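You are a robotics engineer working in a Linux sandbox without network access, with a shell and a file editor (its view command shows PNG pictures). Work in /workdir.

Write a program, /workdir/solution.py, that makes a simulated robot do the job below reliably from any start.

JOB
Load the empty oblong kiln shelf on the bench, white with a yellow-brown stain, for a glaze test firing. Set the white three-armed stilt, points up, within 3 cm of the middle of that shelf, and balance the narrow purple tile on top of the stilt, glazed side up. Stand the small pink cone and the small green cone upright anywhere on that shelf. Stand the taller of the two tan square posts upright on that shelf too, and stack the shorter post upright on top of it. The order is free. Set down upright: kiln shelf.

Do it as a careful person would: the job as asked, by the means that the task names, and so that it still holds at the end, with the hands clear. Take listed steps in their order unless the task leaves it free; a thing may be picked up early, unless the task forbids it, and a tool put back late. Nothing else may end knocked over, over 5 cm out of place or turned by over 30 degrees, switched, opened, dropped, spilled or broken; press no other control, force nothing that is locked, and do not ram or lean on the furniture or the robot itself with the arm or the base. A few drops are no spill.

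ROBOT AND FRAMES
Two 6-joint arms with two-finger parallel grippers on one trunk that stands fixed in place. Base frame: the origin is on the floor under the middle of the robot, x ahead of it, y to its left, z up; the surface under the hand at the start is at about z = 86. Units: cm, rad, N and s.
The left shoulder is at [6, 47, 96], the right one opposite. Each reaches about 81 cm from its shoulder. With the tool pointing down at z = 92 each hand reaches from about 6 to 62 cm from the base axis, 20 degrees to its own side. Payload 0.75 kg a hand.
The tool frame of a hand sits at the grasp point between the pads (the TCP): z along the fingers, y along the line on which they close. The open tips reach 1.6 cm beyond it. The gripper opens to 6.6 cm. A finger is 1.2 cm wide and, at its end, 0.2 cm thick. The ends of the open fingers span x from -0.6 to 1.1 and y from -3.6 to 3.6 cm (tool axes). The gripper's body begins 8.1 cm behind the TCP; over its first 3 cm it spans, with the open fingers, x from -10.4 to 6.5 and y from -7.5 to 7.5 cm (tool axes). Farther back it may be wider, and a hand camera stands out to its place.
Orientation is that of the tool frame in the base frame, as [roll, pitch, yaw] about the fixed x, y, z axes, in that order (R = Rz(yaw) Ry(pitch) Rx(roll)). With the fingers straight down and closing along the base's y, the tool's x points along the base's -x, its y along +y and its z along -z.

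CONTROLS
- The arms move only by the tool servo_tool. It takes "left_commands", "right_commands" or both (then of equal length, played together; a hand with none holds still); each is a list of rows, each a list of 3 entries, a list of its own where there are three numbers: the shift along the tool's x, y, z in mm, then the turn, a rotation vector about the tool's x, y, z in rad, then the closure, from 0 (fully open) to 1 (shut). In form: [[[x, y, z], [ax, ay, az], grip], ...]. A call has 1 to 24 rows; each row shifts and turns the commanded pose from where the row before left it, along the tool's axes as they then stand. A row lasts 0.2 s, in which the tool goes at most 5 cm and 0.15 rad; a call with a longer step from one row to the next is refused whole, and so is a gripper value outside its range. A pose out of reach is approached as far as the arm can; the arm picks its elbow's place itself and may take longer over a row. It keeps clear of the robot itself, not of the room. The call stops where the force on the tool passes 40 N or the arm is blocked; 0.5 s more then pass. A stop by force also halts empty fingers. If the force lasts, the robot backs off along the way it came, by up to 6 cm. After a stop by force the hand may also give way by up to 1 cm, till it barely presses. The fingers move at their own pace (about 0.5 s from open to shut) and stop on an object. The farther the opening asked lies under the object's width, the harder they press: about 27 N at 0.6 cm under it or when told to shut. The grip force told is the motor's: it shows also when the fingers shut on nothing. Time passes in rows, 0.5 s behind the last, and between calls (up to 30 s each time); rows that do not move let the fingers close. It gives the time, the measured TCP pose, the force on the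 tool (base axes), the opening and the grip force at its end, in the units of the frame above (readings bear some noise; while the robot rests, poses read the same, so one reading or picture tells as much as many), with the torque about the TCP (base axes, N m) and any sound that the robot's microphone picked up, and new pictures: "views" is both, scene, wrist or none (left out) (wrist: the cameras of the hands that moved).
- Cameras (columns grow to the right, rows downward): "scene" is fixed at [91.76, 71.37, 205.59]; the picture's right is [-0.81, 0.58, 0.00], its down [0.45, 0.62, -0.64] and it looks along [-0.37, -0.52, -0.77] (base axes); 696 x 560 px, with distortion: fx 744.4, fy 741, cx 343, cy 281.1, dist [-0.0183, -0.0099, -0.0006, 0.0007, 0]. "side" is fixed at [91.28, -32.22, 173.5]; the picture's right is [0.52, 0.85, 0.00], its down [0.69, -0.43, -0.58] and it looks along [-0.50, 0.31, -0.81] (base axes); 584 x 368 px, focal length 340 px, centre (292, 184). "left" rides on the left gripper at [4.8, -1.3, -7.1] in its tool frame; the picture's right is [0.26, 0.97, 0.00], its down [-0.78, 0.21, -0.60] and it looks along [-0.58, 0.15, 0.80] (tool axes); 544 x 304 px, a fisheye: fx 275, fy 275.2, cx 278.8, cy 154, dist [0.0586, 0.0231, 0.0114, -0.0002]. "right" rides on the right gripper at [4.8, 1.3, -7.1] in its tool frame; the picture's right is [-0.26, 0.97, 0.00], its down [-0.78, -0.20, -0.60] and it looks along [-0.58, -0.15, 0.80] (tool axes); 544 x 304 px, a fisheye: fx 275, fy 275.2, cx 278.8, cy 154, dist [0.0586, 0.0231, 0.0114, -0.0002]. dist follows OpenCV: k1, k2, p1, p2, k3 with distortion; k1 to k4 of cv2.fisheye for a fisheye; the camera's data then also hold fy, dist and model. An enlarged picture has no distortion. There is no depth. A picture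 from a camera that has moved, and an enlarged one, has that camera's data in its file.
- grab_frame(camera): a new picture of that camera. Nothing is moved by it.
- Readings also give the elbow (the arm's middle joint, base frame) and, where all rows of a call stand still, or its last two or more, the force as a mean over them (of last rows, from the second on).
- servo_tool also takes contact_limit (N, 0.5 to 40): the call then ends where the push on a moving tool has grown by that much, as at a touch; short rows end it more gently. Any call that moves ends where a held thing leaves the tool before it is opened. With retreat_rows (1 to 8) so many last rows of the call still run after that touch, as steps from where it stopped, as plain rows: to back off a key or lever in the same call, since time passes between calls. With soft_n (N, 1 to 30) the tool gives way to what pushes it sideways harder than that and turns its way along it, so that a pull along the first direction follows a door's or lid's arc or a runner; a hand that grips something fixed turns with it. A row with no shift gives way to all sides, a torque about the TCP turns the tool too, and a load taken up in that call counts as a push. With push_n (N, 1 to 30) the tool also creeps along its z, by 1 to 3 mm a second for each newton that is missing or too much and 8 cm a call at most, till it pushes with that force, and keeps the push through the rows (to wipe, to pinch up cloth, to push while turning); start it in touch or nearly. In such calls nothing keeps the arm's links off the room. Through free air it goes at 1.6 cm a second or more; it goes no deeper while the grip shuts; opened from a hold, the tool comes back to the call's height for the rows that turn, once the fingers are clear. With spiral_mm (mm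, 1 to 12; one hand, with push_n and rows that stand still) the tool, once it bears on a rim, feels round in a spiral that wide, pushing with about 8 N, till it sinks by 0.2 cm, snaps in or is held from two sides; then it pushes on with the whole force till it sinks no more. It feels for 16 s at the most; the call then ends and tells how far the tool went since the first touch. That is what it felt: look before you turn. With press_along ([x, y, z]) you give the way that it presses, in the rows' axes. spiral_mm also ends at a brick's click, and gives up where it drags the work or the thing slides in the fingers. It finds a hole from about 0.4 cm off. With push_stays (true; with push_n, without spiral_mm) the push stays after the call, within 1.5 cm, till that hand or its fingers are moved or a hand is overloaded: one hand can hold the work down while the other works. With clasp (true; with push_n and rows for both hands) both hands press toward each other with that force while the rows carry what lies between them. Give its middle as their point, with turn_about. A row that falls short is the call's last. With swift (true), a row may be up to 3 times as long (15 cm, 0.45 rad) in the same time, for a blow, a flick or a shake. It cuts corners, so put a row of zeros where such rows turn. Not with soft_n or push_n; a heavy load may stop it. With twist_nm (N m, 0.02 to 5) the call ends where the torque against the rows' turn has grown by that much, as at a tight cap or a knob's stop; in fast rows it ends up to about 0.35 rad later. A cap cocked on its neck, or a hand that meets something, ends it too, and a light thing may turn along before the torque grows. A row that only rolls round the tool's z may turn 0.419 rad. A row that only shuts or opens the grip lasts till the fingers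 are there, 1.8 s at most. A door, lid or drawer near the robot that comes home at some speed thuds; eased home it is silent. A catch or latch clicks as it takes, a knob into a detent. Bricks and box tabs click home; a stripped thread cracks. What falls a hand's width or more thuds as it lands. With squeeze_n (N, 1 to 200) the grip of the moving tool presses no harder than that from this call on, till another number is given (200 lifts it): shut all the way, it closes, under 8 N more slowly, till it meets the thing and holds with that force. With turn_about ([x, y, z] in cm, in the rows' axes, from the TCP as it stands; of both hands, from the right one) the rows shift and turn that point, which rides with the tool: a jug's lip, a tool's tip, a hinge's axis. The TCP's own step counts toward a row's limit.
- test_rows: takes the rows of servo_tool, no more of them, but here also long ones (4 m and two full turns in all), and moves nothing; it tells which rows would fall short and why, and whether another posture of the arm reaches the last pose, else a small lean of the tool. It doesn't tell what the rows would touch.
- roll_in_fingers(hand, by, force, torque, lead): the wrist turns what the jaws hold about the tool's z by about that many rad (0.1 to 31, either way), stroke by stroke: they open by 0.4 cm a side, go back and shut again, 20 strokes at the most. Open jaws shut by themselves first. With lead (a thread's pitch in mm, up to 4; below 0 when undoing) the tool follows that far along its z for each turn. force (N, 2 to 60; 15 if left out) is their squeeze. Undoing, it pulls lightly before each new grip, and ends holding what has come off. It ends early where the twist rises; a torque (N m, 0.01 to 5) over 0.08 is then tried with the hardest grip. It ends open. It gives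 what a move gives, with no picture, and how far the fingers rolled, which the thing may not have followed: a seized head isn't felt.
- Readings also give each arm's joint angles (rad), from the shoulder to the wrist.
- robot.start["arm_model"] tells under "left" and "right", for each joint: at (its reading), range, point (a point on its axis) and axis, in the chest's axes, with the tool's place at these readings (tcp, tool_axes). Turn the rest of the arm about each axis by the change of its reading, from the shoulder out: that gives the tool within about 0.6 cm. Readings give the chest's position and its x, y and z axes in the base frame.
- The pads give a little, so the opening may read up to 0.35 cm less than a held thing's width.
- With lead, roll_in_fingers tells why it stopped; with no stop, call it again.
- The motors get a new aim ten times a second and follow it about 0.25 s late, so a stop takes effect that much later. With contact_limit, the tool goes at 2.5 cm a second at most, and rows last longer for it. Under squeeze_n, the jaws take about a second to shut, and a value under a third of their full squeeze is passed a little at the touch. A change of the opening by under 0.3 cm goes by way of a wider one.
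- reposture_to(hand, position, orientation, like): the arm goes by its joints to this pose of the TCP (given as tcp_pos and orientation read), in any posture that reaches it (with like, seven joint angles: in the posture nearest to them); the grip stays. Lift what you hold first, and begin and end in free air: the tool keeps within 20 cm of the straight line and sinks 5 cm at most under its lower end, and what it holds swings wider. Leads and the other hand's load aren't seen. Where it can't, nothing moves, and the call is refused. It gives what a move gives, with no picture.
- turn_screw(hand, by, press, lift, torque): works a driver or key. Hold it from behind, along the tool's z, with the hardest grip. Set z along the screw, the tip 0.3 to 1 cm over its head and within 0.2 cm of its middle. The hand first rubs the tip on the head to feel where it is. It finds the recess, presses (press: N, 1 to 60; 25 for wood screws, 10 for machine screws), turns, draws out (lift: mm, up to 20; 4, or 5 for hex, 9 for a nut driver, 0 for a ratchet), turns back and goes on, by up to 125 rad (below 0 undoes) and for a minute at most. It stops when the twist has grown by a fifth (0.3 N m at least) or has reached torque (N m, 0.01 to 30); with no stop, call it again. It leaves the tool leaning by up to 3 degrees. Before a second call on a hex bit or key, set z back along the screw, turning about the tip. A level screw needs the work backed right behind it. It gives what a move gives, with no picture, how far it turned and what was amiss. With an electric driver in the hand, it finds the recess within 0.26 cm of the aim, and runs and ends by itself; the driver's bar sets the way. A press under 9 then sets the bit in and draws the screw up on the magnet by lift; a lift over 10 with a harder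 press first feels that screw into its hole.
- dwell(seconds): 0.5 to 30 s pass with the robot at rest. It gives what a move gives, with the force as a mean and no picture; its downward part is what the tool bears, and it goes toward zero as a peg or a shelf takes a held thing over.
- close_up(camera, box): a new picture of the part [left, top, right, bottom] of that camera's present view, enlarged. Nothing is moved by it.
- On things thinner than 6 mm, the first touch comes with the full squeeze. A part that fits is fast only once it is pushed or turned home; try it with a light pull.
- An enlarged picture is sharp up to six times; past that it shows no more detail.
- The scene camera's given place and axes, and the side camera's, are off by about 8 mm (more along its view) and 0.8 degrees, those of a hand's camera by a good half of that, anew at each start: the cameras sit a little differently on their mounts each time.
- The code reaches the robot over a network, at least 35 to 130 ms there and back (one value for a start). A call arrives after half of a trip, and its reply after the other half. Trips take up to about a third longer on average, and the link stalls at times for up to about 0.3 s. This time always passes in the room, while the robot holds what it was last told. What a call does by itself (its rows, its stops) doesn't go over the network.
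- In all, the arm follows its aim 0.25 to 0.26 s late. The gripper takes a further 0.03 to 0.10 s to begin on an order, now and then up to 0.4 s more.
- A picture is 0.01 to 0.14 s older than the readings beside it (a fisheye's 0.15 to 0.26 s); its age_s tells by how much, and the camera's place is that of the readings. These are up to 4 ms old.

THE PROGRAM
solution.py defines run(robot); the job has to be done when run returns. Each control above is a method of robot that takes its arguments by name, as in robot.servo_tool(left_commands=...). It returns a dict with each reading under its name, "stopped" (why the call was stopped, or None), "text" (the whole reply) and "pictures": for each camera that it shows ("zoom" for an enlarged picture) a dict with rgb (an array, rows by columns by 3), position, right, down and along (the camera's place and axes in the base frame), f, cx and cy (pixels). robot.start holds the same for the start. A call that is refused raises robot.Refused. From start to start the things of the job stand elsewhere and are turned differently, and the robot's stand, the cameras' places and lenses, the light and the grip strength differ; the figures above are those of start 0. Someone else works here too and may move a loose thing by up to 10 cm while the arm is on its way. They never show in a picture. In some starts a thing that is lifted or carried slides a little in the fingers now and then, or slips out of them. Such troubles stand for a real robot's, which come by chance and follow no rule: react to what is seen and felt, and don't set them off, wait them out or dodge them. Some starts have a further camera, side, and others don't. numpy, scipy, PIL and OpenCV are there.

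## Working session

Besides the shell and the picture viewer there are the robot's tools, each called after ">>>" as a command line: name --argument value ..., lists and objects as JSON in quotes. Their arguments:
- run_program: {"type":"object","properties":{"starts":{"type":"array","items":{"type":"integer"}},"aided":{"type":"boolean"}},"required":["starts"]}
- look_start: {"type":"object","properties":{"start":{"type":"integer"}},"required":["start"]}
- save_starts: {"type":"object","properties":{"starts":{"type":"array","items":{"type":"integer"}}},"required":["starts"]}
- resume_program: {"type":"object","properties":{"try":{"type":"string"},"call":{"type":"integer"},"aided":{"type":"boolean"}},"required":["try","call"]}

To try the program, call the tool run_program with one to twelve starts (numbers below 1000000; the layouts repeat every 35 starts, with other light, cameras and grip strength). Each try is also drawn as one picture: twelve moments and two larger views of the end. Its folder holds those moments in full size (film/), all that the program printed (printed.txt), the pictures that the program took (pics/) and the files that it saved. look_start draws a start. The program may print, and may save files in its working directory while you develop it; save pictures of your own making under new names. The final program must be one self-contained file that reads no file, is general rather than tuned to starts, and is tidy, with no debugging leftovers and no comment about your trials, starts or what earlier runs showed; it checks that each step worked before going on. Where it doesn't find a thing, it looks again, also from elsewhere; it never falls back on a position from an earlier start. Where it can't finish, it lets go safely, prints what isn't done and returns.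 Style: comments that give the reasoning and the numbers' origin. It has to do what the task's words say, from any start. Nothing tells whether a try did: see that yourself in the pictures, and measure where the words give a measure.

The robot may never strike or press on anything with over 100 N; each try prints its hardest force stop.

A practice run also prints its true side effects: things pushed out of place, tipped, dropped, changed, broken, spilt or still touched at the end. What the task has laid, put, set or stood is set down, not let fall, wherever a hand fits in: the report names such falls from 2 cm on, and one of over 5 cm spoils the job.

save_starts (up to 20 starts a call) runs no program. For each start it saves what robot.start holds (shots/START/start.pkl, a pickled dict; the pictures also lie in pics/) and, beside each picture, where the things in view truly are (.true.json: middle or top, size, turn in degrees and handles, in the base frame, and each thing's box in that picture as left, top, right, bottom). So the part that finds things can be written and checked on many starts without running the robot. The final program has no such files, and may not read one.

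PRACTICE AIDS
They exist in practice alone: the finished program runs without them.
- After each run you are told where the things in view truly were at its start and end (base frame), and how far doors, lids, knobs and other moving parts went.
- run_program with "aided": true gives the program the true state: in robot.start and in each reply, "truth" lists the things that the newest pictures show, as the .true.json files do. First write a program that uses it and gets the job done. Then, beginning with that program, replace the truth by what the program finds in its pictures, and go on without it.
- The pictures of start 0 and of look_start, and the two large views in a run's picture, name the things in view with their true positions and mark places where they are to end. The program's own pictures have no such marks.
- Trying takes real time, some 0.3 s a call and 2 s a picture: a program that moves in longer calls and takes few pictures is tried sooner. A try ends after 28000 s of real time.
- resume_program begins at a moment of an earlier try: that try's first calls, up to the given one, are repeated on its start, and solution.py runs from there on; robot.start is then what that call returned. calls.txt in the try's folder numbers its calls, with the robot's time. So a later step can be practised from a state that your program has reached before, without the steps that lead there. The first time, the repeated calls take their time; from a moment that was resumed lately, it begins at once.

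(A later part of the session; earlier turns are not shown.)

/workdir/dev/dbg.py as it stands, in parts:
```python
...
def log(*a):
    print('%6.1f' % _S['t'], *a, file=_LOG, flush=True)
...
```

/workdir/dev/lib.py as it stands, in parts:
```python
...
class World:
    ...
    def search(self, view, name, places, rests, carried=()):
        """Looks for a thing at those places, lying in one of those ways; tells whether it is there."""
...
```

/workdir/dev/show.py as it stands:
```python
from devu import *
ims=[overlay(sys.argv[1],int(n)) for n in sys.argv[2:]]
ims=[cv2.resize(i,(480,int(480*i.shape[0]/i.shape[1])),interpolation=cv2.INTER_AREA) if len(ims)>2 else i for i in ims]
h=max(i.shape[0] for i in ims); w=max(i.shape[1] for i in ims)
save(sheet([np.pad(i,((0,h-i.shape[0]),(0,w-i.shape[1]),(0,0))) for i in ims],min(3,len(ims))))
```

```bash
cd /workdir/dev; cat > an59.py <<'EOF'
import re,glob,sys,numpy as np
rows=[]
for f in sorted(glob.glob('/workdir/runs/0[23][0-9]_*/log.txt')):
    run=f.split('/')[-2]
    if int(run[:3])<23: continue
    truth={}; name=None; lv=None
    for l in open(f):
        m=re.search(r'TRUTH (.+?) \[(.*?)\] y(\S+) t(\S+) foot (\S+)',l)
        if m: truth[m[1]]=(float(m[4]) if m[4]!='None' else 0,float(m[5]))
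        m=re.search(r' PLAN (.+?) [\d.]+ \d+s',l)
        if m: name=m[1]
        m=re.search(r' look \w+ v(\d+)',l)
        if m: lv=m[1]
        m=re.search(r'in hand (.*?) u (.*?) n(\d+) \[(.*?)\] \[(.*?)\] gap \S+ \((.*?)\)',l)
        if m:
            d=np.array(m[4].split(),float); a=np.array(m[5].split(),float); p=m[6].split(); t=float(p[4][1:]) if len(p)>4 else 0
            tt=truth.get(name,(0,0))
            big=np.linalg.norm(d)>0.6 or np.linalg.norm(a)>7
            if big or abs(t-tt[0])>7: print(run,'v'+lv,name,'| new',m[1],'old',m[2],'| d %.1f a %.0f'%(np.linalg.norm(d),np.linalg.norm(a)),'| z',p[2],'t',t,'true t',tt[0],'foot',tt[1],'BAD'*(abs(t-tt[0])>7))
EOF
python an59.py
```

```text
023_start1888 v066 tall post | new 0.98/0.84 0.98/0.87 old 0.60/0.78 0.66/0.86 | d 0.9 a 1 | z 89.46 t 0 true t 1.0 foot 89.4 
023_start2147 v066 tall post | new 0.78/0.78 0.68/0.65 old 0.21/0.79 0.18/0.63 | d 2.4 a 6 | z 87.90 t 5.1 true t 5.0 foot 86.6 
023_start2147 v068 tall post | new 0.95/0.75 0.98/0.67 old 0.76/0.78 0.68/0.65 | d 1.1 a 0 | z 87.09 t 4.9 true t 5.0 foot 86.8 
024_start1037 v012 None | new 0.98/0.78 0.96/0.63 old 0.98/0.78 0.96/0.63 | d 0.0 a 0 | z 89.43 t 13.6 true t 0 foot 0 BAD
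024_start1037 v014 None | new 0.98/0.78 0.89/0.53 old 0.98/0.78 0.89/0.53 | d 0.0 a 0 | z 90.31 t 21.4 true t 0 foot 0 BAD
024_start1037 v016 None | new 0.97/0.80 0.94/0.41 old 0.97/0.80 0.94/0.41 | d 0.0 a 0 | z 91.68 t 29.1 true t 0 foot 0 BAD
024_start1037 v018 None | new 0.80/0.78 0.71/0.68 old 0.80/0.78 0.71/0.68 | d 0.0 a 0 | z 92.72 t 106.6 true t 0 foot 0 BAD
024_start1037 v020 None | new 0.75/0.78 0.76/0.66 old 0.75/0.78 0.76/0.66 | d 0.0 a 0 | z 90.66 t 118.2 true t 0 foot 0 BAD
024_start1037 v081 tile | new 1.00/0.65 0.00/0.00 old 0.95/0.60 0.00/0.00 | d 0.1 a 2 | z 89.37 t 12.1 true t 0.0 foot 89.4 BAD
024_start1037 v083 tile | new 0.96/0.63 0.93/0.72 old 0.91/0.63 0.81/0.73 | d 0.2 a 3 | z 90.47 t 60.0 true t 0.0 foot 89.4 BAD
024_start1037 v085 tile | new 0.96/0.64 0.95/0.96 old 0.93/0.65 0.83/0.97 | d 0.1 a 2 | z 89.54 t 98.3 true t 0.0 foot 89.4 BAD
024_start1037 v116 pink cone | new 0.91/0.76 0.96/0.94 old 0.93/0.76 0.90/0.89 | d 0.1 a 1 | z 89.39 t 27.7 true t 2.0 foot 88.2 BAD
024_start1037 v118 pink cone | new 0.97/0.78 0.00/0.00 old 0.90/0.78 0.00/0.00 | d 0.2 a 3 | z 89.19 t 99.8 true t 2.0 foot 88.2 BAD
024_start1037 v149 green cone | new 1.00/0.71 0.96/0.30 old 1.00/0.71 0.96/0.30 | d 0.0 a 0 | z 89.29 t 15.6 true t 0.0 foot 88.2 BAD
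024_start1037 v151 green cone | new 0.99/0.74 1.00/0.66 old 1.00/0.72 0.67/0.63 | d 0.1 a 3 | z 90.45 t 53.6 true t 0.0 foot 88.2 BAD
024_start1037 v153 green cone | new 1.00/0.74 0.00/0.00 old 1.00/0.74 0.00/0.00 | d 0.0 a 0 | z 89.99 t 90.4 true t 0.0 foot 88.2 BAD
024_start1037 v171 tall post | new 0.92/0.73 0.00/0.00 old 0.79/0.75 0.00/0.00 | d 0.4 a 8 | z 88.30 t 8.1 true t 0.0 foot 88.2 BAD
024_start1037 v173 tall post | new 0.98/0.68 1.00/0.44 old 0.91/0.68 0.35/0.42 | d 0.4 a 9 | z 88.98 t 81.1 true t 0.0 foot 88.2 BAD
024_start1074 v012 None | new 0.99/0.75 0.92/0.86 old 0.99/0.75 0.92/0.86 | d 0.0 a 0 | z 89.40 t 7.2 true t 0 foot 0 BAD
024_start1074 v014 None | new 0.76/0.75 0.85/0.75 old 0.72/0.73 0.78/0.75 | d 0.0 a 2 | z 90.38 t 41.4 true t 0 foot 0 BAD
024_start1074 v016 None | new 0.83/0.75 0.89/0.88 old 0.83/0.75 0.89/0.88 | d 0.0 a 0 | z 90.48 t 117.9 true t 0 foot 0 BAD
024_start1074 v025 stilt | new 0.47/0.10 0.94/0.88 old 0.60/0.13 0.47/0.89 | d 0.0 a 5 | z 89.60 t 37.4 true t 145.0 foot 85.8 BAD
024_start1074 v032 stilt | new 0.68/0.10 0.83/0.93 old 0.52/0.10 0.36/0.93 | d 0.5 a 5 | z 89.63 t 1.0 true t 179.0 foot 88.3 BAD
024_start1074 v034 stilt | new 0.49/0.09 0.84/0.92 old 0.54/0.10 0.78/0.92 | d 0.1 a 1 | z 91.81 t 1.7 true t 179.0 foot 90.5 BAD
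024_start1074 v036 stilt | new 0.69/0.10 0.81/0.89 old 0.69/0.10 0.81/0.89 | d 0.0 a 0 | z 90.42 t 0 true t 179.0 foot 89.0 BAD
024_start1074 v075 pink cone | new 1.00/0.74 0.90/0.85 old 1.00/0.74 0.90/0.85 | d 0.0 a 0 | z 89.60 t 12.3 true t 1.0 foot 88.2 BAD
024_start1074 v077 pink cone | new 0.97/0.70 0.92/0.40 old 0.91/0.71 0.89/0.41 | d 0.1 a 1 | z 89.61 t 101.5 true t 1.0 foot 88.2 BAD
024_start1074 v105 green cone | new 1.00/0.76 0.96/0.93 old 1.00/0.76 0.96/0.93 | d 0.0 a 0 | z 89.17 t 7.2 true t 0.0 foot 88.2 BAD
024_start1074 v107 green cone | new 1.00/0.77 0.94/0.78 old 1.00/0.77 0.94/0.78 | d 0.0 a 0 | z 90.41 t 45.6 true t 0.0 foot 88.2 BAD
024_start1074 v109 green cone | new 0.98/0.76 0.00/0.00 old 0.98/0.76 0.00/0.00 | d 0.0 a 0 | z 90.28 t 90.2 true t 0.0 foot 88.2 BAD
024_start1074 v129 tall post | new 0.96/0.79 1.00/0.48 old 0.96/0.79 1.00/0.48 | d 0.0 a 0 | z 89.90 t 90.7 true t 1.0 foot 88.2 BAD
024_start1148 v013 None | new 0.98/0.76 0.94/0.85 old 0.98/0.76 0.94/0.85 | d 0.0 a 0 | z 89.51 t 7.1 true t 0 foot 0 BAD
024_start1148 v015 None | new 0.83/0.74 0.91/0.73 old 0.78/0.73 0.81/0.73 | d 0.0 a 1 | z 90.41 t 39.6 true t 0 foot 0 BAD
024_start1148 v017 None | new 0.48/0.77 0.82/0.92 old 0.47/0.74 0.35/0.91 | d 0.4 a 3 | z 90.98 t 117.8 true t 0 foot 0 BAD
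024_start1148 v064 tile | new 1.00/0.57 0.00/0.00 old 1.00/0.57 0.00/0.00 | d 0.0 a 0 | z 89.79 t 100.2 true t 1.0 foot 89.4 BAD
024_start1148 v072 pink cone | new 0.99/0.70 1.00/0.68 old 0.66/0.52 0.35/0.69 | d 0.2 a 9 | z 88.69 t 39.3 true t 39.0 foot 87.5 
024_start1148 v094 pink cone | new 0.98/0.71 0.00/0.00 old 0.90/0.71 0.00/0.00 | d 1.0 a 8 | z 88.59 t 7.5 true t 2.0 foot 88.2 
024_start1148 v096 pink cone | new 0.98/0.80 0.00/0.00 old 0.93/0.78 0.00/0.00 | d 0.6 a 1 | z 88.70 t 100.2 true t 2.0 foot 88.2 BAD
024_start1148 v098 pink cone | new 0.92/1.00 0.00/0.00 old 0.30/1.00 0.00/0.00 | d 2.1 a 3 | z 87.54 t 101.9 true t 2.0 foot 88.2 BAD
024_start1148 v100 pink cone | new 0.00/1.00 0.17/1.00 old 0.00/1.00 0.17/1.00 | d 0.0 a 0 | z 88.74 t 29.9 true t 2.0 foot 88.2 BAD
024_start1148 v128 green cone | new 0.94/0.75 1.00/0.92 old 0.94/0.75 1.00/0.92 | d 0.0 a 0 | z 89.36 t 7.5 true t 0.0 foot 88.2 BAD
024_start1148 v130 green cone | new 0.91/0.75 0.98/0.63 old 0.91/0.75 0.98/0.63 | d 0.0 a 0 | z 90.17 t 39.4 true t 0.0 foot 88.2 BAD
024_start1148 v132 green cone | new 0.82/0.75 0.99/0.75 old 0.68/0.76 0.54/0.74 | d 0.1 a 1 | z 89.93 t 89.5 true t 0.0 foot 88.2 BAD
024_start1148 v150 tall post | new 0.98/0.75 0.97/0.96 old 0.24/0.70 0.48/0.97 | d 1.8 a 2 | z 86.41 t 0.8 true t 1.0 foot 88.2 
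024_start1148 v154 tall post | new 0.83/0.75 0.81/0.64 old 0.91/0.75 0.63/0.69 | d 0.1 a 1 | z 90.03 t 90.5 true t 1.0 foot 88.2 BAD
024_start1148 v162 short post | new 0.93/0.73 0.98/0.96 old 0.47/0.75 0.57/0.96 | d 0.7 a 4 | z 87.44 t 4.1 true t 4.0 foot 87.3 
024_start1185 v018 None | new 0.95/0.73 0.94/0.87 old 0.95/0.73 0.94/0.87 | d 0.0 a 0 | z 91.73 t 10.8 true t 0 foot 0 BAD
024_start1185 v020 None | new 0.75/0.73 0.86/0.63 old 0.76/0.73 0.79/0.63 | d 0.0 a 1 | z 91.38 t 76.9 true t 0 foot 0 BAD
024_start1185 v022 None | new 0.84/0.77 0.79/0.87 old 0.34/0.76 0.44/0.87 | d 0.5 a 2 | z 90.89 t 103.7 true t 0 foot 0 BAD
024_start1185 v024 None | new 0.81/0.77 0.91/0.88 old 0.81/0.77 0.91/0.88 | d 0.0 a 0 | z 90.45 t 118.6 true t 0 foot 0 BAD
024_start1185 v067 tile | new 0.97/0.62 0.00/0.00 old 0.81/0.59 0.00/0.00 | d 0.3 a 4 | z 89.86 t 104.1 true t 2.0 foot 89.3 BAD
024_start1185 v095 pink cone | new 0.99/0.78 0.00/0.00 old 0.99/0.78 0.00/0.00 | d 0.0 a 0 | z 89.25 t 13.8 true t 0.0 foot 88.2 BAD
024_start1185 v097 pink cone | new 0.98/0.68 0.94/0.49 old 0.96/0.69 0.87/0.51 | d 0.0 a 1 | z 89.43 t 102.3 true t 0.0 foot 88.2 BAD
024_start1185 v131 green cone | new 1.00/0.69 0.98/0.84 old 0.70/0.67 0.64/0.85 | d 0.1 a 5 | z 90.05 t 89.1 true t 1.0 foot 88.2 BAD
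024_start1185 v147 tall post | new 0.94/0.74 0.99/0.87 old 0.62/0.72 0.57/0.87 | d 0.9 a 0 | z 87.16 t 0 true t 1.0 foot 88.2 
024_start1185 v149 tall post | new 0.93/0.68 0.99/0.26 old 0.61/0.66 0.99/0.26 | d 0.2 a 2 | z 89.58 t 88.3 true t 1.0 foot 88.2 BAD
027_start3516 v064 tall post | new 0.99/0.63 0.99/0.16 old 0.29/0.74 0.08/0.22 | d 2.3 a 2 | z 86.40 t 1.6 true t 1.0 foot 86.3 
029_start3812 v076 short post | new 0.96/0.79 1.00/0.85 old 0.24/0.71 0.22/0.84 | d 2.1 a 1 | z 88.32 t 0 true t 1.0 foot 88.2 
029_start3923 v042 pink cone | new 0.98/0.68 1.00/0.38 old 0.76/0.72 0.63/0.32 | d 0.4 a 8 | z 90.15 t 6.7 true t 3.0 foot 90.1 
029_start4034 v034 tile | new 0.95/0.95 0.33/0.46 old 0.84/0.39 0.19/0.49 | d 0.6 a 28 | z 85.42 t 27.4 true t 0.0 foot 88.0 BAD
029_start4034 v104 short post | new 0.85/0.74 0.92/0.72 old 0.40/0.79 0.57/0.84 | d 1.1 a 3 | z 89.47 t 3.0 true t 1.0 foot 89.5 
029_start4071 v018 stilt | new 0.72/0.07 0.00/0.00 old 0.00/0.00 0.00/0.00 | d 0.0 a 86 | z 91.15 t 86.2 true t 1.0 foot 87.9 BAD
029_start4071 v020 stilt | new 0.78/0.07 0.79/0.90 old 0.00/0.00 0.43/0.54 | d 0.3 a 48 | z 87.68 t 48.6 true t 54.0 foot 86.0 
029_start4182 v014 stilt | new 0.80/0.21 0.00/0.00 old 0.16/0.17 0.00/0.00 | d 0.7 a 15 | z 86.99 t 15.8 true t 15.0 foot 85.7 
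030_start4256 v012 stilt | new 0.84/0.21 0.95/0.47 old 0.54/0.16 0.41/0.38 | d 0.5 a 23 | z 89.23 t 22.6 true t 22.0 foot 87.5 
030_start4330 v057 green cone | new 0.96/0.55 0.63/0.26 old 0.95/0.71 0.00/0.24 | d 0.1 a 22 | z 91.64 t 21.8 true t 0.0 foot 91.4 BAD
030_start4330 v059 green cone | new 0.95/0.55 0.85/0.27 old 0.95/0.55 0.85/0.27 | d 0.0 a 0 | z 91.69 t 21.7 true t 0.0 foot 91.4 BAD
030_start4441 v063 tall post | new 0.97/0.78 1.00/0.75 old 0.57/0.78 0.54/0.72 | d 1.1 a 1 | z 89.65 t 0 true t 1.0 foot 89.6 
030_start4552 v063 tall post | new 0.26/0.61 0.26/0.93 old 0.26/0.61 0.26/0.93 | d 0.0 a 0 | z 90.37 t 0 true t 8.0 foot 87.6 BAD
030_start4552 v065 tall post | new 0.01/0.59 0.26/0.93 old 0.01/0.59 0.26/0.93 | d 0.0 a 0 | z 90.92 t 0 true t 23.0 foot 88.2 BAD
```

```bash
cd /workdir; awk '/PLAN tall post/{f=1} f{print} /PLAN short post/{exit}' runs/030_start4552/log.txt | cut -c1-220; cat dev/p8_world.py
```

```text
 395.5 PLAN tall post 4.6 1s right (33.73 9.08 86.00 y17) -> (59.58 -5.29 88.20 y45) lean 46 at [0.   0.   6.15] c209
 399.2   gap 6.6 -> 6.57 c210
 410.6   look right v059 c215 was off [-0.07  0.07 -0.06] [ 0.03 -0.01  0.08] deg sd 0.02 
 410.6    check tall post True q0.98 s0.78 [0.03 0.02 0.  ] [-0.   -0.   -0.23] 
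 410.6   move right [31.1   8.33 98.65] first None miss [ 0.1  -0.19 -0.05] 0.5 deg calls 0 lead [-0.  0.  0. -0.  0. -0.]
 415.2   move right [33.08  8.9  93.81] first [ 0.01  0.02 -0.02] miss [ 0.01  0.02 -0.02] 0.1 deg calls 1 lead [-0.  0.  0. -0.  0. -0.]
 415.9   look right v060 c218 was off [ 0.01 -0.01 -0.01] [ 0.02 -0.01  0.  ] deg sd 0.01 
 415.9    check tall post True q0.95 s0.86 [-0.06  0.    0.  ] [ 0.   -0.    0.87] 
 420.1   move right [33.69  9.1  92.15] first [-0.04  0.   -0.07] miss [-0.04  0.   -0.07] 0.2 deg calls 1 lead [-0.  0.  0. -0.  0. -0.]
 421.5   gap 0 -> 4.15 c220
 423.6       TRUTH tall post [33.9  8.9 93.1] y-164.0 t0 foot 88.0
 423.6   move right [33.73  9.1  94.52] first [-0.11 -0.04  0.27] miss [-0.11 -0.04  0.27] 0.3 deg calls 1 lead [-0.  0.  0. -0.  0. -0.]
 424.4   look right v061 c223 was off [ 0.02  0.03 -0.04] [-0.03  0.03  0.01] deg sd 0.01 
 424.4       TRUTH tall post [33.9  9.  93.3] y-164.0 t0 foot 88.2
 424.4   scene v062 c224 [33.88  9.17 94.29]
 424.4    in hand 0.99/0.56 0.99/0.93 u 0.99/0.56 0.84/0.93 n4 [ 0.01 -0.03 -0.08] [ 0.62 -0.13  0.69] gap 4.15 (33.77 9.12 88.12 y16)
 424.4  replan tall post 4.5 1s right False -> (59.52 -7.04 88.20 y45) lean 46 at [0.11 0.02 6.17] c224
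 431.5       TRUTH tall post [50.3 -2.  92.8] y-149.0 t8 foot 87.4
 431.5   follow right 11.0 miss [-0.   -0.11  0.25] q [ 0.82  0.49  1.34 -0.25  0.51  0.43]
 432.2   look right v063 c227 was off [-0.04 -0.02  0.03] [-0.   -0.02 -0.06] deg sd 0.01 
 432.2       TRUTH tall post [50.4 -2.  93. ] y-149.0 t8 foot 87.6
 432.2   scene v064 c228 [51.39 -1.68 96.53]
 432.2    in hand 0.26/0.61 0.26/0.93 u 0.26/0.61 0.26/0.93 n74 [ 0.  0. -0.] [0. 0. 0.] gap 4.37 (51.29 -1.76 90.37 y36)
 439.6       TRUTH tall post [58.1 -8.7 93.8] y-140.0 t23 foot 88.2
 439.6   follow right 11.0 miss [-0.08 -0.08 -0.33] q [ 0.59  0.59  1.16  0.28  0.58 -0.3 ]
 440.3   look right v065 c231 was off [ 0.05 -0.06  0.04] [-0.01 -0.06  0.01] deg sd 0.01 
 440.3   scene v066 c232 [59.76 -6.88 97.09]
 440.3    in hand 0.01/0.59 0.26/0.93 u 0.01/0.59 0.26/0.93 n74 [ 0.  0. -0.] [0. 0. 0.] gap 4.22 (59.72 -6.93 90.92 y45)
 451.4   move right [59.59 -6.95 96.67] first None miss [-0.16  0.04 -0.46] 0.4 deg calls 5 lead [0. 0. 0. 0. 0. 0.]
 453.7       TRUTH tall post [58.4 -8.4 93.7] y-137.0 t24 foot 88.2
 458.4       TRUTH tall post [58.4 -8.3 94.1] y-136.0 t22 foot 88.6
 458.4   move right [59.59 -6.95 94.87] first [-0.52 -0.39 -2.1 ] miss [-0.46 -0.46 -2.59] 2.7 deg calls 5 lead [0. 0. 0. 0. 0. 0.]
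 462.8       TRUTH tall post [58.4 -8.3 93.7] y-136.0 t23 foot 88.2
 466.5   move right [59.59 -6.95 94.31] first [-0.52 -0.5  -2.65] miss [-0.34 -0.3  -2.72] 3.3 deg calls 4 lead [0. 0. 0. 0. 0. 0.]
 467.9       TRUTH tall post [56.9 -9.8 93.3] y-135.0 t0 foot 88.2
 467.9   gap 6.6 -> 6.54 c247
 471.1   move right [ 58.15  -8.4  102.57] first [-0.04 -0.03  0.01] miss [-0.04 -0.03  0.01] 0.4 deg calls 1 lead [0. 0. 0. 0. 0. 0.]
 471.9   look right v067 c250 was off [-0.05  0.    0.04] [-0.04  0.   -0.07] deg sd 0.02 
 471.9    search tall post False 3.1s
 471.9    check tall post False q0.31 s0.61 [0. 0. 0.] [0. 0. 0.] LOST
 471.9 TROUBLE the tall post is not where it was c250
 485.8   scene v068 c253
 485.8   scene v069 c254 [59.52 -7.04 90.2 ]
 485.8    search tall post (57.06 -9.51 88.20 y45) 0.4s
 485.8    check tall post True q0.26 s1.00 [-2.46 -2.47 -0.  ] [-0.   -0.    0.46] 
 485.8 PLAN tall post 4.5 1s right (57.06 -9.51 88.20 y45) -> (67.40 -35.30 88.20 y15) lean 35 at [0.   0.   6.15] c254
 485.8   gap 6.6 -> 6.54 c254
 496.7   look right v070 c258 was off [ 0.03 -0.02 -0.  ] [0.04 0.08 0.03] deg sd 0.02 
 496.7    check tall post True q0.98 s0.84 [-0.02 -0.01  0.  ] [-0.  -0.  -0.1] 
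 496.7   move right [ 55.6  -10.97 100.85] first None miss [-0.08 -0.2  -0.24] 0.4 deg calls 0 lead [0. 0. 0. 0. 0. 0.]
 501.7   move right [56.66 -9.9  96.07] first [ 0.12 -0.14 -0.14] miss [ 0.12 -0.14 -0.14] 0.2 deg calls 1 lead [0. 0. 0. 0. 0. 0.]
 502.5   look right v071 c261 was off [0.02 0.01 0.02] [-0.02 -0.02 -0.  ] deg sd 0.01 
 502.5    check tall post True q0.90 s0.94 [ 0.02 -0.    0.  ] [ 0.   -0.   -0.74] 
 511.8   move right [57.06 -9.52 94.35] first [ 0.13 -0.1  -0.09] miss [-0.19  0.05 -0.17] 0.5 deg calls 5 lead [-0.  0. -4. -5.  1. -1.]
 513.2       TRUTH tall post [57.1 -9.9 93.3] y-135.0 t0 foot 88.2
 513.2   gap 0 -> 4.17 c267
 515.4       TRUTH tall post [ 57.2 -10.   95.4] y-135.0 t0 foot 90.3
 515.4   move right [57.25 -9.57 96.82] first [-0.12  0.06  0.16] miss [-0.12  0.06  0.16] 0.3 deg calls 1 lead [-0.  0. -2. -2.  0. -1.]
 516.2   look right v072 c270 was off [ 0.01  0.   -0.05] [0.01 0.02 0.01] deg sd 0.01 
 516.2       TRUTH tall post [ 57.2 -10.   95.6] y-135.0 t0 foot 90.5
 516.2   scene v073 c271 [57.38 -9.59 96.68]
 516.2    in hand 0.92/0.78 0.98/0.91 u 0.51/0.75 0.28/0.90 n4 [-0.01 -0.19 -0.11] [-0.31 -0.14 -0.27] gap 4.17 (57.29 -9.70 90.45 y45)
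 516.2  replan tall post 4.1 1s right False -> (67.40 -35.30 88.20 y15) lean 35 at [0.16 0.02 6.23] c271
 523.9       TRUTH tall post [ 53.7 -24.9  95.7] y-149.0 t0 foot 90.6
 527.5       TRUTH tall post [ 67.2 -35.7  95.6] y-165.0 t0 foot 90.5
 527.5   follow right 11.0 miss [-0.08  0.06 -0.03] q [ 0.16  0.52  1.21  0.09  0.77 -0.08]
 528.2   look right v074 c275 was off [-0.01 -0.03  0.06] [0.13 0.   0.12] deg sd 0.02 
 528.2   scene v075 c276 [ 67.68 -35.3   96.82]
 528.2    in hand 0.94/0.78 0.99/0.88 u 0.93/0.77 0.95/0.88 n4 [-0.01  0.02  0.06] [-0.12  0.09 -0.25] gap 4.17 (67.58 -35.34 90.55 y15)
 528.2    check green cone True q0.96 s1.00 [ 0.   -0.03  0.  ] [ 0.   -0.   -0.25] 
 528.2   move right [ 67.51 -35.27  96.77] first None miss [-0.17  0.03 -0.05] 0.4 deg calls 0 lead [-0.  0. -1. -1.  0. -0.]
 532.5       TRUTH tall post [ 67.1 -35.6  93.8] y-166.0 t0 foot 88.7
 532.5   move right [ 67.51 -35.27  94.97] first [-0.03 -0.03 -0.11] miss [-0.03 -0.03 -0.11] 0.3 deg calls 1 lead [-0.  0. -0. -1.  0. -0.]
 533.7       TRUTH tall post [ 67.1 -35.5  93.3] y-166.0 t0 foot 88.2
 536.0   move right [ 67.51 -35.27  94.41] first None miss [ 0.01 -0.04 -0.1 ] 0.2 deg calls 3 lead [-3.  3. -1. -1.  5. -2.]
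 537.4   gap 6.6 -> 6.59 c281
 540.8   move right [ 65.44 -35.94 100.85] first [0.09 0.09 0.13] miss [0.09 0.09 0.13] 0.2 deg calls 1 lead [-1.  2. -1. -0.  3. -1.]
 541.6   look right v076 c284 was off [-0.01 -0.02 -0.01] [ 0.01  0.02 -0.01] deg sd 0.02 
 541.6    check green cone True q0.95 s1.00 [-0.01  0.02  0.  ] [ 0.   -0.    0.13] 
 541.6    check tall post True q0.98 s0.87 [-0.01  0.06  0.  ] [ 0.  -0.  -0.1] 
 550.7   scene v077 c287
 550.7 PLAN short post 4.9 4s right (27.18 9.72 86.00 y6) -> (67.38 -35.25 98.35 y-75) lean 35 at [0.   0.   2.52] c287
# ---------------------------------------------------------------------------
# What is known of the bench
# ---------------------------------------------------------------------------

SUPPORT = {"tile": "stilt", "short post": "tall post"}
# The stilt's points are 4.85 cm apart, too far for the 1.9 cm tile, which therefore lies across the
# hub between them: square to one arm and 0.55 cm toward it, which leaves 0.6 cm to the nearest points.
SEATS = {"tile": np.array([flat_pose(0, 0, ARM_TOP + 0.12, k * 120 * DEG) @ flat_pose(0.55, 0, 0, np.pi / 2)
                           for k in range(3)]),
         "short post": flat_pose(0, 0, SHAPES["tall post"].height, 0)[None]}
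# A right fit scores 0.75 to 1, or down to 0.4 in poor light, and a fit to anything else rarely above 0.55.
GONE, STILL_THERE, FOUND = 0.35, 0.55, 0.68


class World:
    """The poses of the shelf and the things, kept up to date from the cameras."""

    def __init__(self, robot):
        self.robot = robot
        self.shelf = self.scene_frame = self.wood_map = self.coat_map = self.clutter = None
        # A lost thing keeps its last pose, so that the arms still keep clear of that place.
        self.things, self.lost = {}, set()

    def knows(self, name):
        return name in self.things and name not in self.lost

    def solids(self, *without):
        return [(SHAPES[name], frame) for name, frame in self.things.items() if name not in without]

    def on_shelf(self, points, margin=0.0):
        return (np.abs(apply(inverse(self.shelf), points)[..., :2]) < SHELF_HALF - margin).all(-1)

    def ground(self, points):
        """The height of the shelf or the bench under the points."""
        return np.where(self.on_shelf(points), SHELF_Z, BENCH_Z)

    def at_rest(self, name, frame):
        """How a thing that is free in about that pose will stand or lie on what is under it."""
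        rest = nearest_rest(name, frame)
        x, y, _ = middle = apply(frame, SHAPES[name].core.mean(0) * (rest is not UPRIGHT))
        z = self.ground(middle)
        if self.knows(SUPPORT.get(name)):
            seat = (self.things[SUPPORT[name]] @ SEATS[name][0])[:3, 3]
            z = seat[2] if np.linalg.norm((middle - seat)[:2]) < 2 and middle[2] > seat[2] - 0.7 else z
        return flat_pose(x, y, z, yaw_of(frame @ inverse(rest))) @ rest

    def places(self, name, middle, radius=13):
        """Points round the middle at which the thing could stand; it may have been moved by 10 cm."""
        x, y = np.round(middle[:2])
        grid = plane_grid(max(x - radius, 18), x + radius, y - radius, y + radius, BENCH_Z, 0.5).reshape(-1, 3)
        grid[:, 2] = self.ground(grid)
        if self.knows(SUPPORT.get(name)):
            x, y, z = (self.things[SUPPORT[name]] @ SEATS[name][0])[:3, 3]
            grid = np.vstack([grid, plane_grid(x - 2.5, x + 2.6, y - 2.5, y + 2.6, z, 0.5).reshape(-1, 3)])
        return grid[np.linalg.norm(grid[:, :2] - middle[:2], axis=1) < radius]

    def set_tone(self, view):
        """Sets the wood's tone in this view, from the wood and the shelf's coat that it shows."""
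        wood = self.wood_map.points[::10, ::10][self.wood_map.known[::10, ::10]]
        coat = apply(self.shelf, self.coat_map.points[::10, ::10].reshape(-1, 3))
        points = np.vstack([wood, coat])
        pixels = view.project(points)
        values = tones(sample(view.smooth, pixels[None])[0])
        values[len(wood):] -= [0.34, -0.125, -0.16]
        away = np.linalg.norm(points - view.frame[:3, 3], axis=1)
        seen = view.shows(pixels, view.usable & ~self.covered(view))
        seen &= (points - view.frame[:3, 3]) @ view.frame[:3, 2] > 2
        near = seen & (away < away[seen].min(initial=1e3) + 30)
        view.wood = np.median(values[near], 0) if near.any() else tones(np.median(view.rgb, (0, 1)))

    def scene(self, middle=None, radius=14):
        """The scene camera's picture, or its close-up round a point; None if that is out of view."""
        if middle is None:
            view = View(self.robot.grab_frame(camera="scene")["pictures"]["scene"])
        else:
            whole = View(self.robot.start["pictures"]["scene"])
            whole.frame = self.scene_frame
            centre, half = whole.project(middle), int(radius * whole.pixels_per_cm(middle))
            if not whole.shows(centre):
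                return None
            corner = np.clip(centre - half, 0, whole.size - 2 * half).astype(int)
            reply = self.robot.close_up(camera="scene", box=[*corner.tolist(), *(corner + 2 * half).tolist()])
            view = View(reply["pictures"]["zoom"])
        view.frame = self.scene_frame
        self.set_tone(view)
        return view

    def sharp_scene(self):
        """The scene camera's whole view at three times its plain sharpness."""
        whole = View(self.robot.grab_frame(camera="scene")["pictures"]["scene"])
        size = (whole.size * 0.345).astype(int)
        corners = [((whole.size - size) * share).astype(int) for share in itertools.product((0, 0.5, 1), repeat=2)]
        return stitch(whole, [View(self.robot.close_up(
            camera="scene", box=[*corner.tolist(), *(corner + size).tolist()])["pictures"]["zoom"])
            for corner in corners])

    def place_shelf(self, view, hints):
        """Fits the shelf and levels the view; if it is not found there, from other cameras' rough poses of it."""
        given, best = view.frame, (0.4, None, None)
        for rough in itertools.chain([find_shelf(view)], hints):
            if rough is not None:
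                view.frame = given
                shelf, share = fit_shelf(view, rough, level=True)
                best = max(best, (share, shelf, view.frame), key=lambda each: each[0])
            # With one end amiss, five sixths of the border still fit.
            if best[0] > 0.85:
                break
        if best[1] is None:
            raise Trouble("the shelf is not in sight")
        _, self.shelf, view.frame = best

    def map_bench(self, hints):
        """Finds the shelf and the things, and maps the markings of bench and shelf."""
        view = self.sharp_scene()
        self.place_shelf(view, hints)
        self.scene_frame, view.wood = view.frame, wood_tone(view)
        self.search_everywhere(view)
        free = view.usable & ~self.covered(view)
        bench, wood = free & ~grow(silhouette(view, SHAPES["shelf"], self.shelf), 4), bare_wood(view)
        # Nothing else lies on the shelf, on the things, or before the bench's edge at x = 23.5.
        clear = view.shows(view.project(Clutter.GRID), view.usable & (wood | ~bench))
        self.clutter = Clutter(clear | self.on_shelf(Clutter.GRID, -1) | (Clutter.GRID[..., 0] < 27))
        self.wood_map = PlaneMap(view, np.eye(4), (24, 100, -80, 80), BENCH_Z, bench & wood)
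        self.coat_map = PlaneMap(view, self.shelf, (-23.8, 23.8, -11.7, 11.7), SHELF_HEIGHT, free)

    def covered(self, view):
        mask = np.zeros(view.usable.shape, np.uint8)
        for shape, frame in self.solids():
            silhouette(view, shape, frame, mask)
        return grow(mask, 4)

    def look(self, arm, held=None):
        """A view from the hand. Where the maps tell its place, that corrects the arm's calibration."""
        view = arm.picture()
        believed, usable = view.frame, view.usable
        if held is not None:
            view.usable = usable & ~grow(silhouette(view, SHAPES[held.name], arm.tool() @ inverse(held.grasp.tool)), 8)
        surfaces = [(self.wood_map, np.eye(4), lambda v: v.usable & ~self.covered(v)
                     & ~grow(silhouette(v, SHAPES["shelf"], self.shelf), 4)),
                    (self.coat_map, self.shelf, lambda v: v.usable & ~self.covered(v))]
        # Before the first sighting the camera may be 5 cm and 7 degrees off, later hardly at all.
        for share in ([1, 0.6, 0.4, 0.2][min(len(arm.sightings), 3)], 0.7):
            covariance = locate_camera(view, surfaces, self.shelf, self.solids(),
                                       share * np.array([2, 2, 1, 0.05, 0.05, 0.05]))
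            if covariance is not None:
                break
        if covariance is not None and arm.mount is not None:
            # The camera's uncertain turn also shifts the tool, which lies some way before it.
            tool = view.frame @ inverse(arm.mount)
            lever = np.eye(6)
            lever[:3, 3:] = np.cross(np.eye(3), tool[:3, 3] - view.frame[:3, 3]).T
            arm.calibrate(tool, lever @ covariance @ lever.T)
            believed = arm.tool() @ arm.mount
        view.frame = believed
        self.set_tone(view)
        view.usable = usable
        return view

    def note(self, name, frame):
        self.things[name] = frame
        self.lost.discard(name)

    def fit(self, view, name, frame, others):
        """Fits a thing that rests about there; the stilt also turned over, where its points would have room."""
        fit = best_fit(view, name, frame, others)
        over = fit.frame @ STILT_OVER
        if name == "stilt" and apply(over, SHAPES[name].corners)[:, 2].min() > self.ground(over[:3, 3]) - 0.4:
            fit = better(fit, [best_fit(view, name, over, others)], 0.0)
        return fit

    def search(self, view, name, places, rests, carried=()):
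        """Looks for a thing at those places, lying in one of those ways; tells whether it is there."""
        others = self.solids(name, *self.lost) + list(carried)
        fits = []
        for rest in rests:
            fits += [fit_thing(view, name, guess, others) for guess in guesses(view, name, rest, places, 5)]
            if any(fit.quality > 0.9 and fit.share > 0.7 for fit in fits):
                break
        for fit in sorted((fit for fit in fits if fit.share > 0.4), key=lambda fit: -fit.quality)[:2]:
            fit = self.fit(view, name, fit.frame, others)
            middle = apply(fit.frame, SHAPES[name].core).mean(0)
            taken = any(shape.distance(apply(inverse(other), middle)) < 0.2 for shape, other in others)
            if fit.quality > FOUND and fit.share > 0.4 and not taken:
                self.note(name, self.foot_first(name, fit.frame))
                return True
        return False

    def foot_first(self, name, frame):
        """A post's ends look alike. One that has fallen over has its foot at the end where it stood."""
        if "post" not in name or name not in self.things or not fallen(frame):
            return frame
        reverse = frame @ pose(rot([np.pi, 0, 0]), SHAPES[name].height * UP)
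        return min(frame, reverse, key=lambda each: np.linalg.norm((each - self.things[name])[:2, 3]))

    def search_everywhere(self, view):
        """For what is missing: first in the strip before the shelves, and the tall things first, which
        may hide others."""
        for anywhere, name in itertools.product((False, True), ("tall post", "short post", *THINGS[:4])):
            if not self.knows(name):
                places = self.places(name, np.array([40, 0]), 75)
                self.search(view, name, places[anywhere | (places[:, 0] < 52) & (places[:, 2] == BENCH_Z)], [UPRIGHT])

    def refresh(self, view, name, finest=0.0, carried=()):
        """Checks a thing, and looks round for it if it is not in its place. Tells whether it was seen.

        Its pose is corrected, unless by less than `finest` cm, which a distant camera can't judge.
        """
        known, others = self.things[name], self.solids(name, *self.lost) + list(carried)
        fit, settled = self.fit(view, name, known, others), self.at_rest(name, known)
        if displacement(name, settled, known) > 0.05:
            fit = better(fit, [self.fit(view, name, settled, others)], 0.0)
        # On few edges a fit can drift. It must be no worse than before, and clearly better if most is hidden.
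        fit = better(judge(view, name, known, others), [fit], 0.15 if fit.share < 0.5 else -0.04)
        if fit.share > 0.3 and fit.quality > (STILL_THERE if self.knows(name) else FOUND):
            self.note(name, fit.frame if displacement(name, fit.frame, known) >= finest else known)
            return True
        if fit.share <= 0.3 and self.knows(name):
            return False
        # The sliver that shows of a half hidden thing is no proof that it has gone.
        if fit.quality < GONE and fit.share > 0.45:
            self.lost.add(name)
        return self.search(view, name, self.places(name, known[:3, 3]), [UPRIGHT] + FALLEN[name], carried)

    def loaded(self, name):
        """Whether this thing carries the one that belongs on it."""
        return any(self.knows(load) and np.linalg.norm((self.things[load] - self.things[name])[:2, 3]) < 2.5
                   and (self.things[load] - self.things[name])[2, 3] > 0.6
                   for load in SUPPORT if SUPPORT[load] == name)

    def done(self, name):
        """Whether a thing stands where the job wants it."""
        if not self.knows(name) or self.things[name][2, 2] < np.cos(5 * DEG):
            return False
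        place = self.things[name][:3, 3]
        if name in SUPPORT:
            support = SUPPORT[name]
            return (self.done(support) and self.loaded(support)
                    and np.linalg.norm((place - self.things[support][:3, 3])[:2]) < 1.2)
        if name == "stilt":
            # The middle of its outline is 0.6 cm off its hub, and that too must be within the 3 cm.
            return np.linalg.norm((place - self.shelf[:3, 3])[:2]) < 2.2
        return self.on_shelf(place, 2.2) and abs(place[2] - SHELF_Z) < 0.5

    def survey(self):
        """Checks everything with the scene camera, close up where the plain picture leaves a doubt."""
        view = self.scene()
        self.follow_shelf(view)
        for name in sorted(self.things, key=lambda name: -self.things[name][2, 3]):
            known = self.things[name]
            fit = fit_thing(view, name, known, self.solids(name, *self.lost))
            sure = fit.quality > 0.8 and displacement(name, fit.frame, known) < 0.6
            if not (self.knows(name) and (sure or self.loaded(name) and self.done(name))):
                near = self.scene(known[:3, 3] + 2 * UP)
                if near is not None:
                    self.refresh(near, name, 0.4)
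        self.search_everywhere(view)

    def follow_shelf(self, view):
        """If the shelf has been pushed, moves it, and what is on it, to its new place."""
        frame, share = fit_shelf(view, self.shelf, self.solids())
        rough = find_shelf(view) if share < 0.5 else None
        if rough is not None:
            # The search knows no difference between the shelf's two ends; the map does.
            flipped = abs(wrap(yaw_of(rough) - yaw_of(self.shelf))) > np.pi / 2
            frame, share = fit_shelf(view, rough @ flat_pose(0, 0, 0, np.pi * flipped), self.solids())
        if share >= 0.5 and displacement("shelf", frame, self.shelf) > 0.5:
            for name, thing in list(self.things.items()):
                if self.on_shelf(thing[:3, 3]):
                    self.things[name] = frame @ inverse(self.shelf) @ thing
            self.shelf = frame


def displacement(name, frame, other):
    """The farthest that any corner of the thing lies from its place in the other pose."""
    corners = SHAPES[name].corners
    return np.linalg.norm(apply(frame, corners) - apply(other, corners), axis=1).max()
```

```bash
cd /workdir/dev; OMP_NUM_THREADS=1 timeout 100 python show.py 030_start4552 61 62 63 64 65 66
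```

```text
(no output)
```

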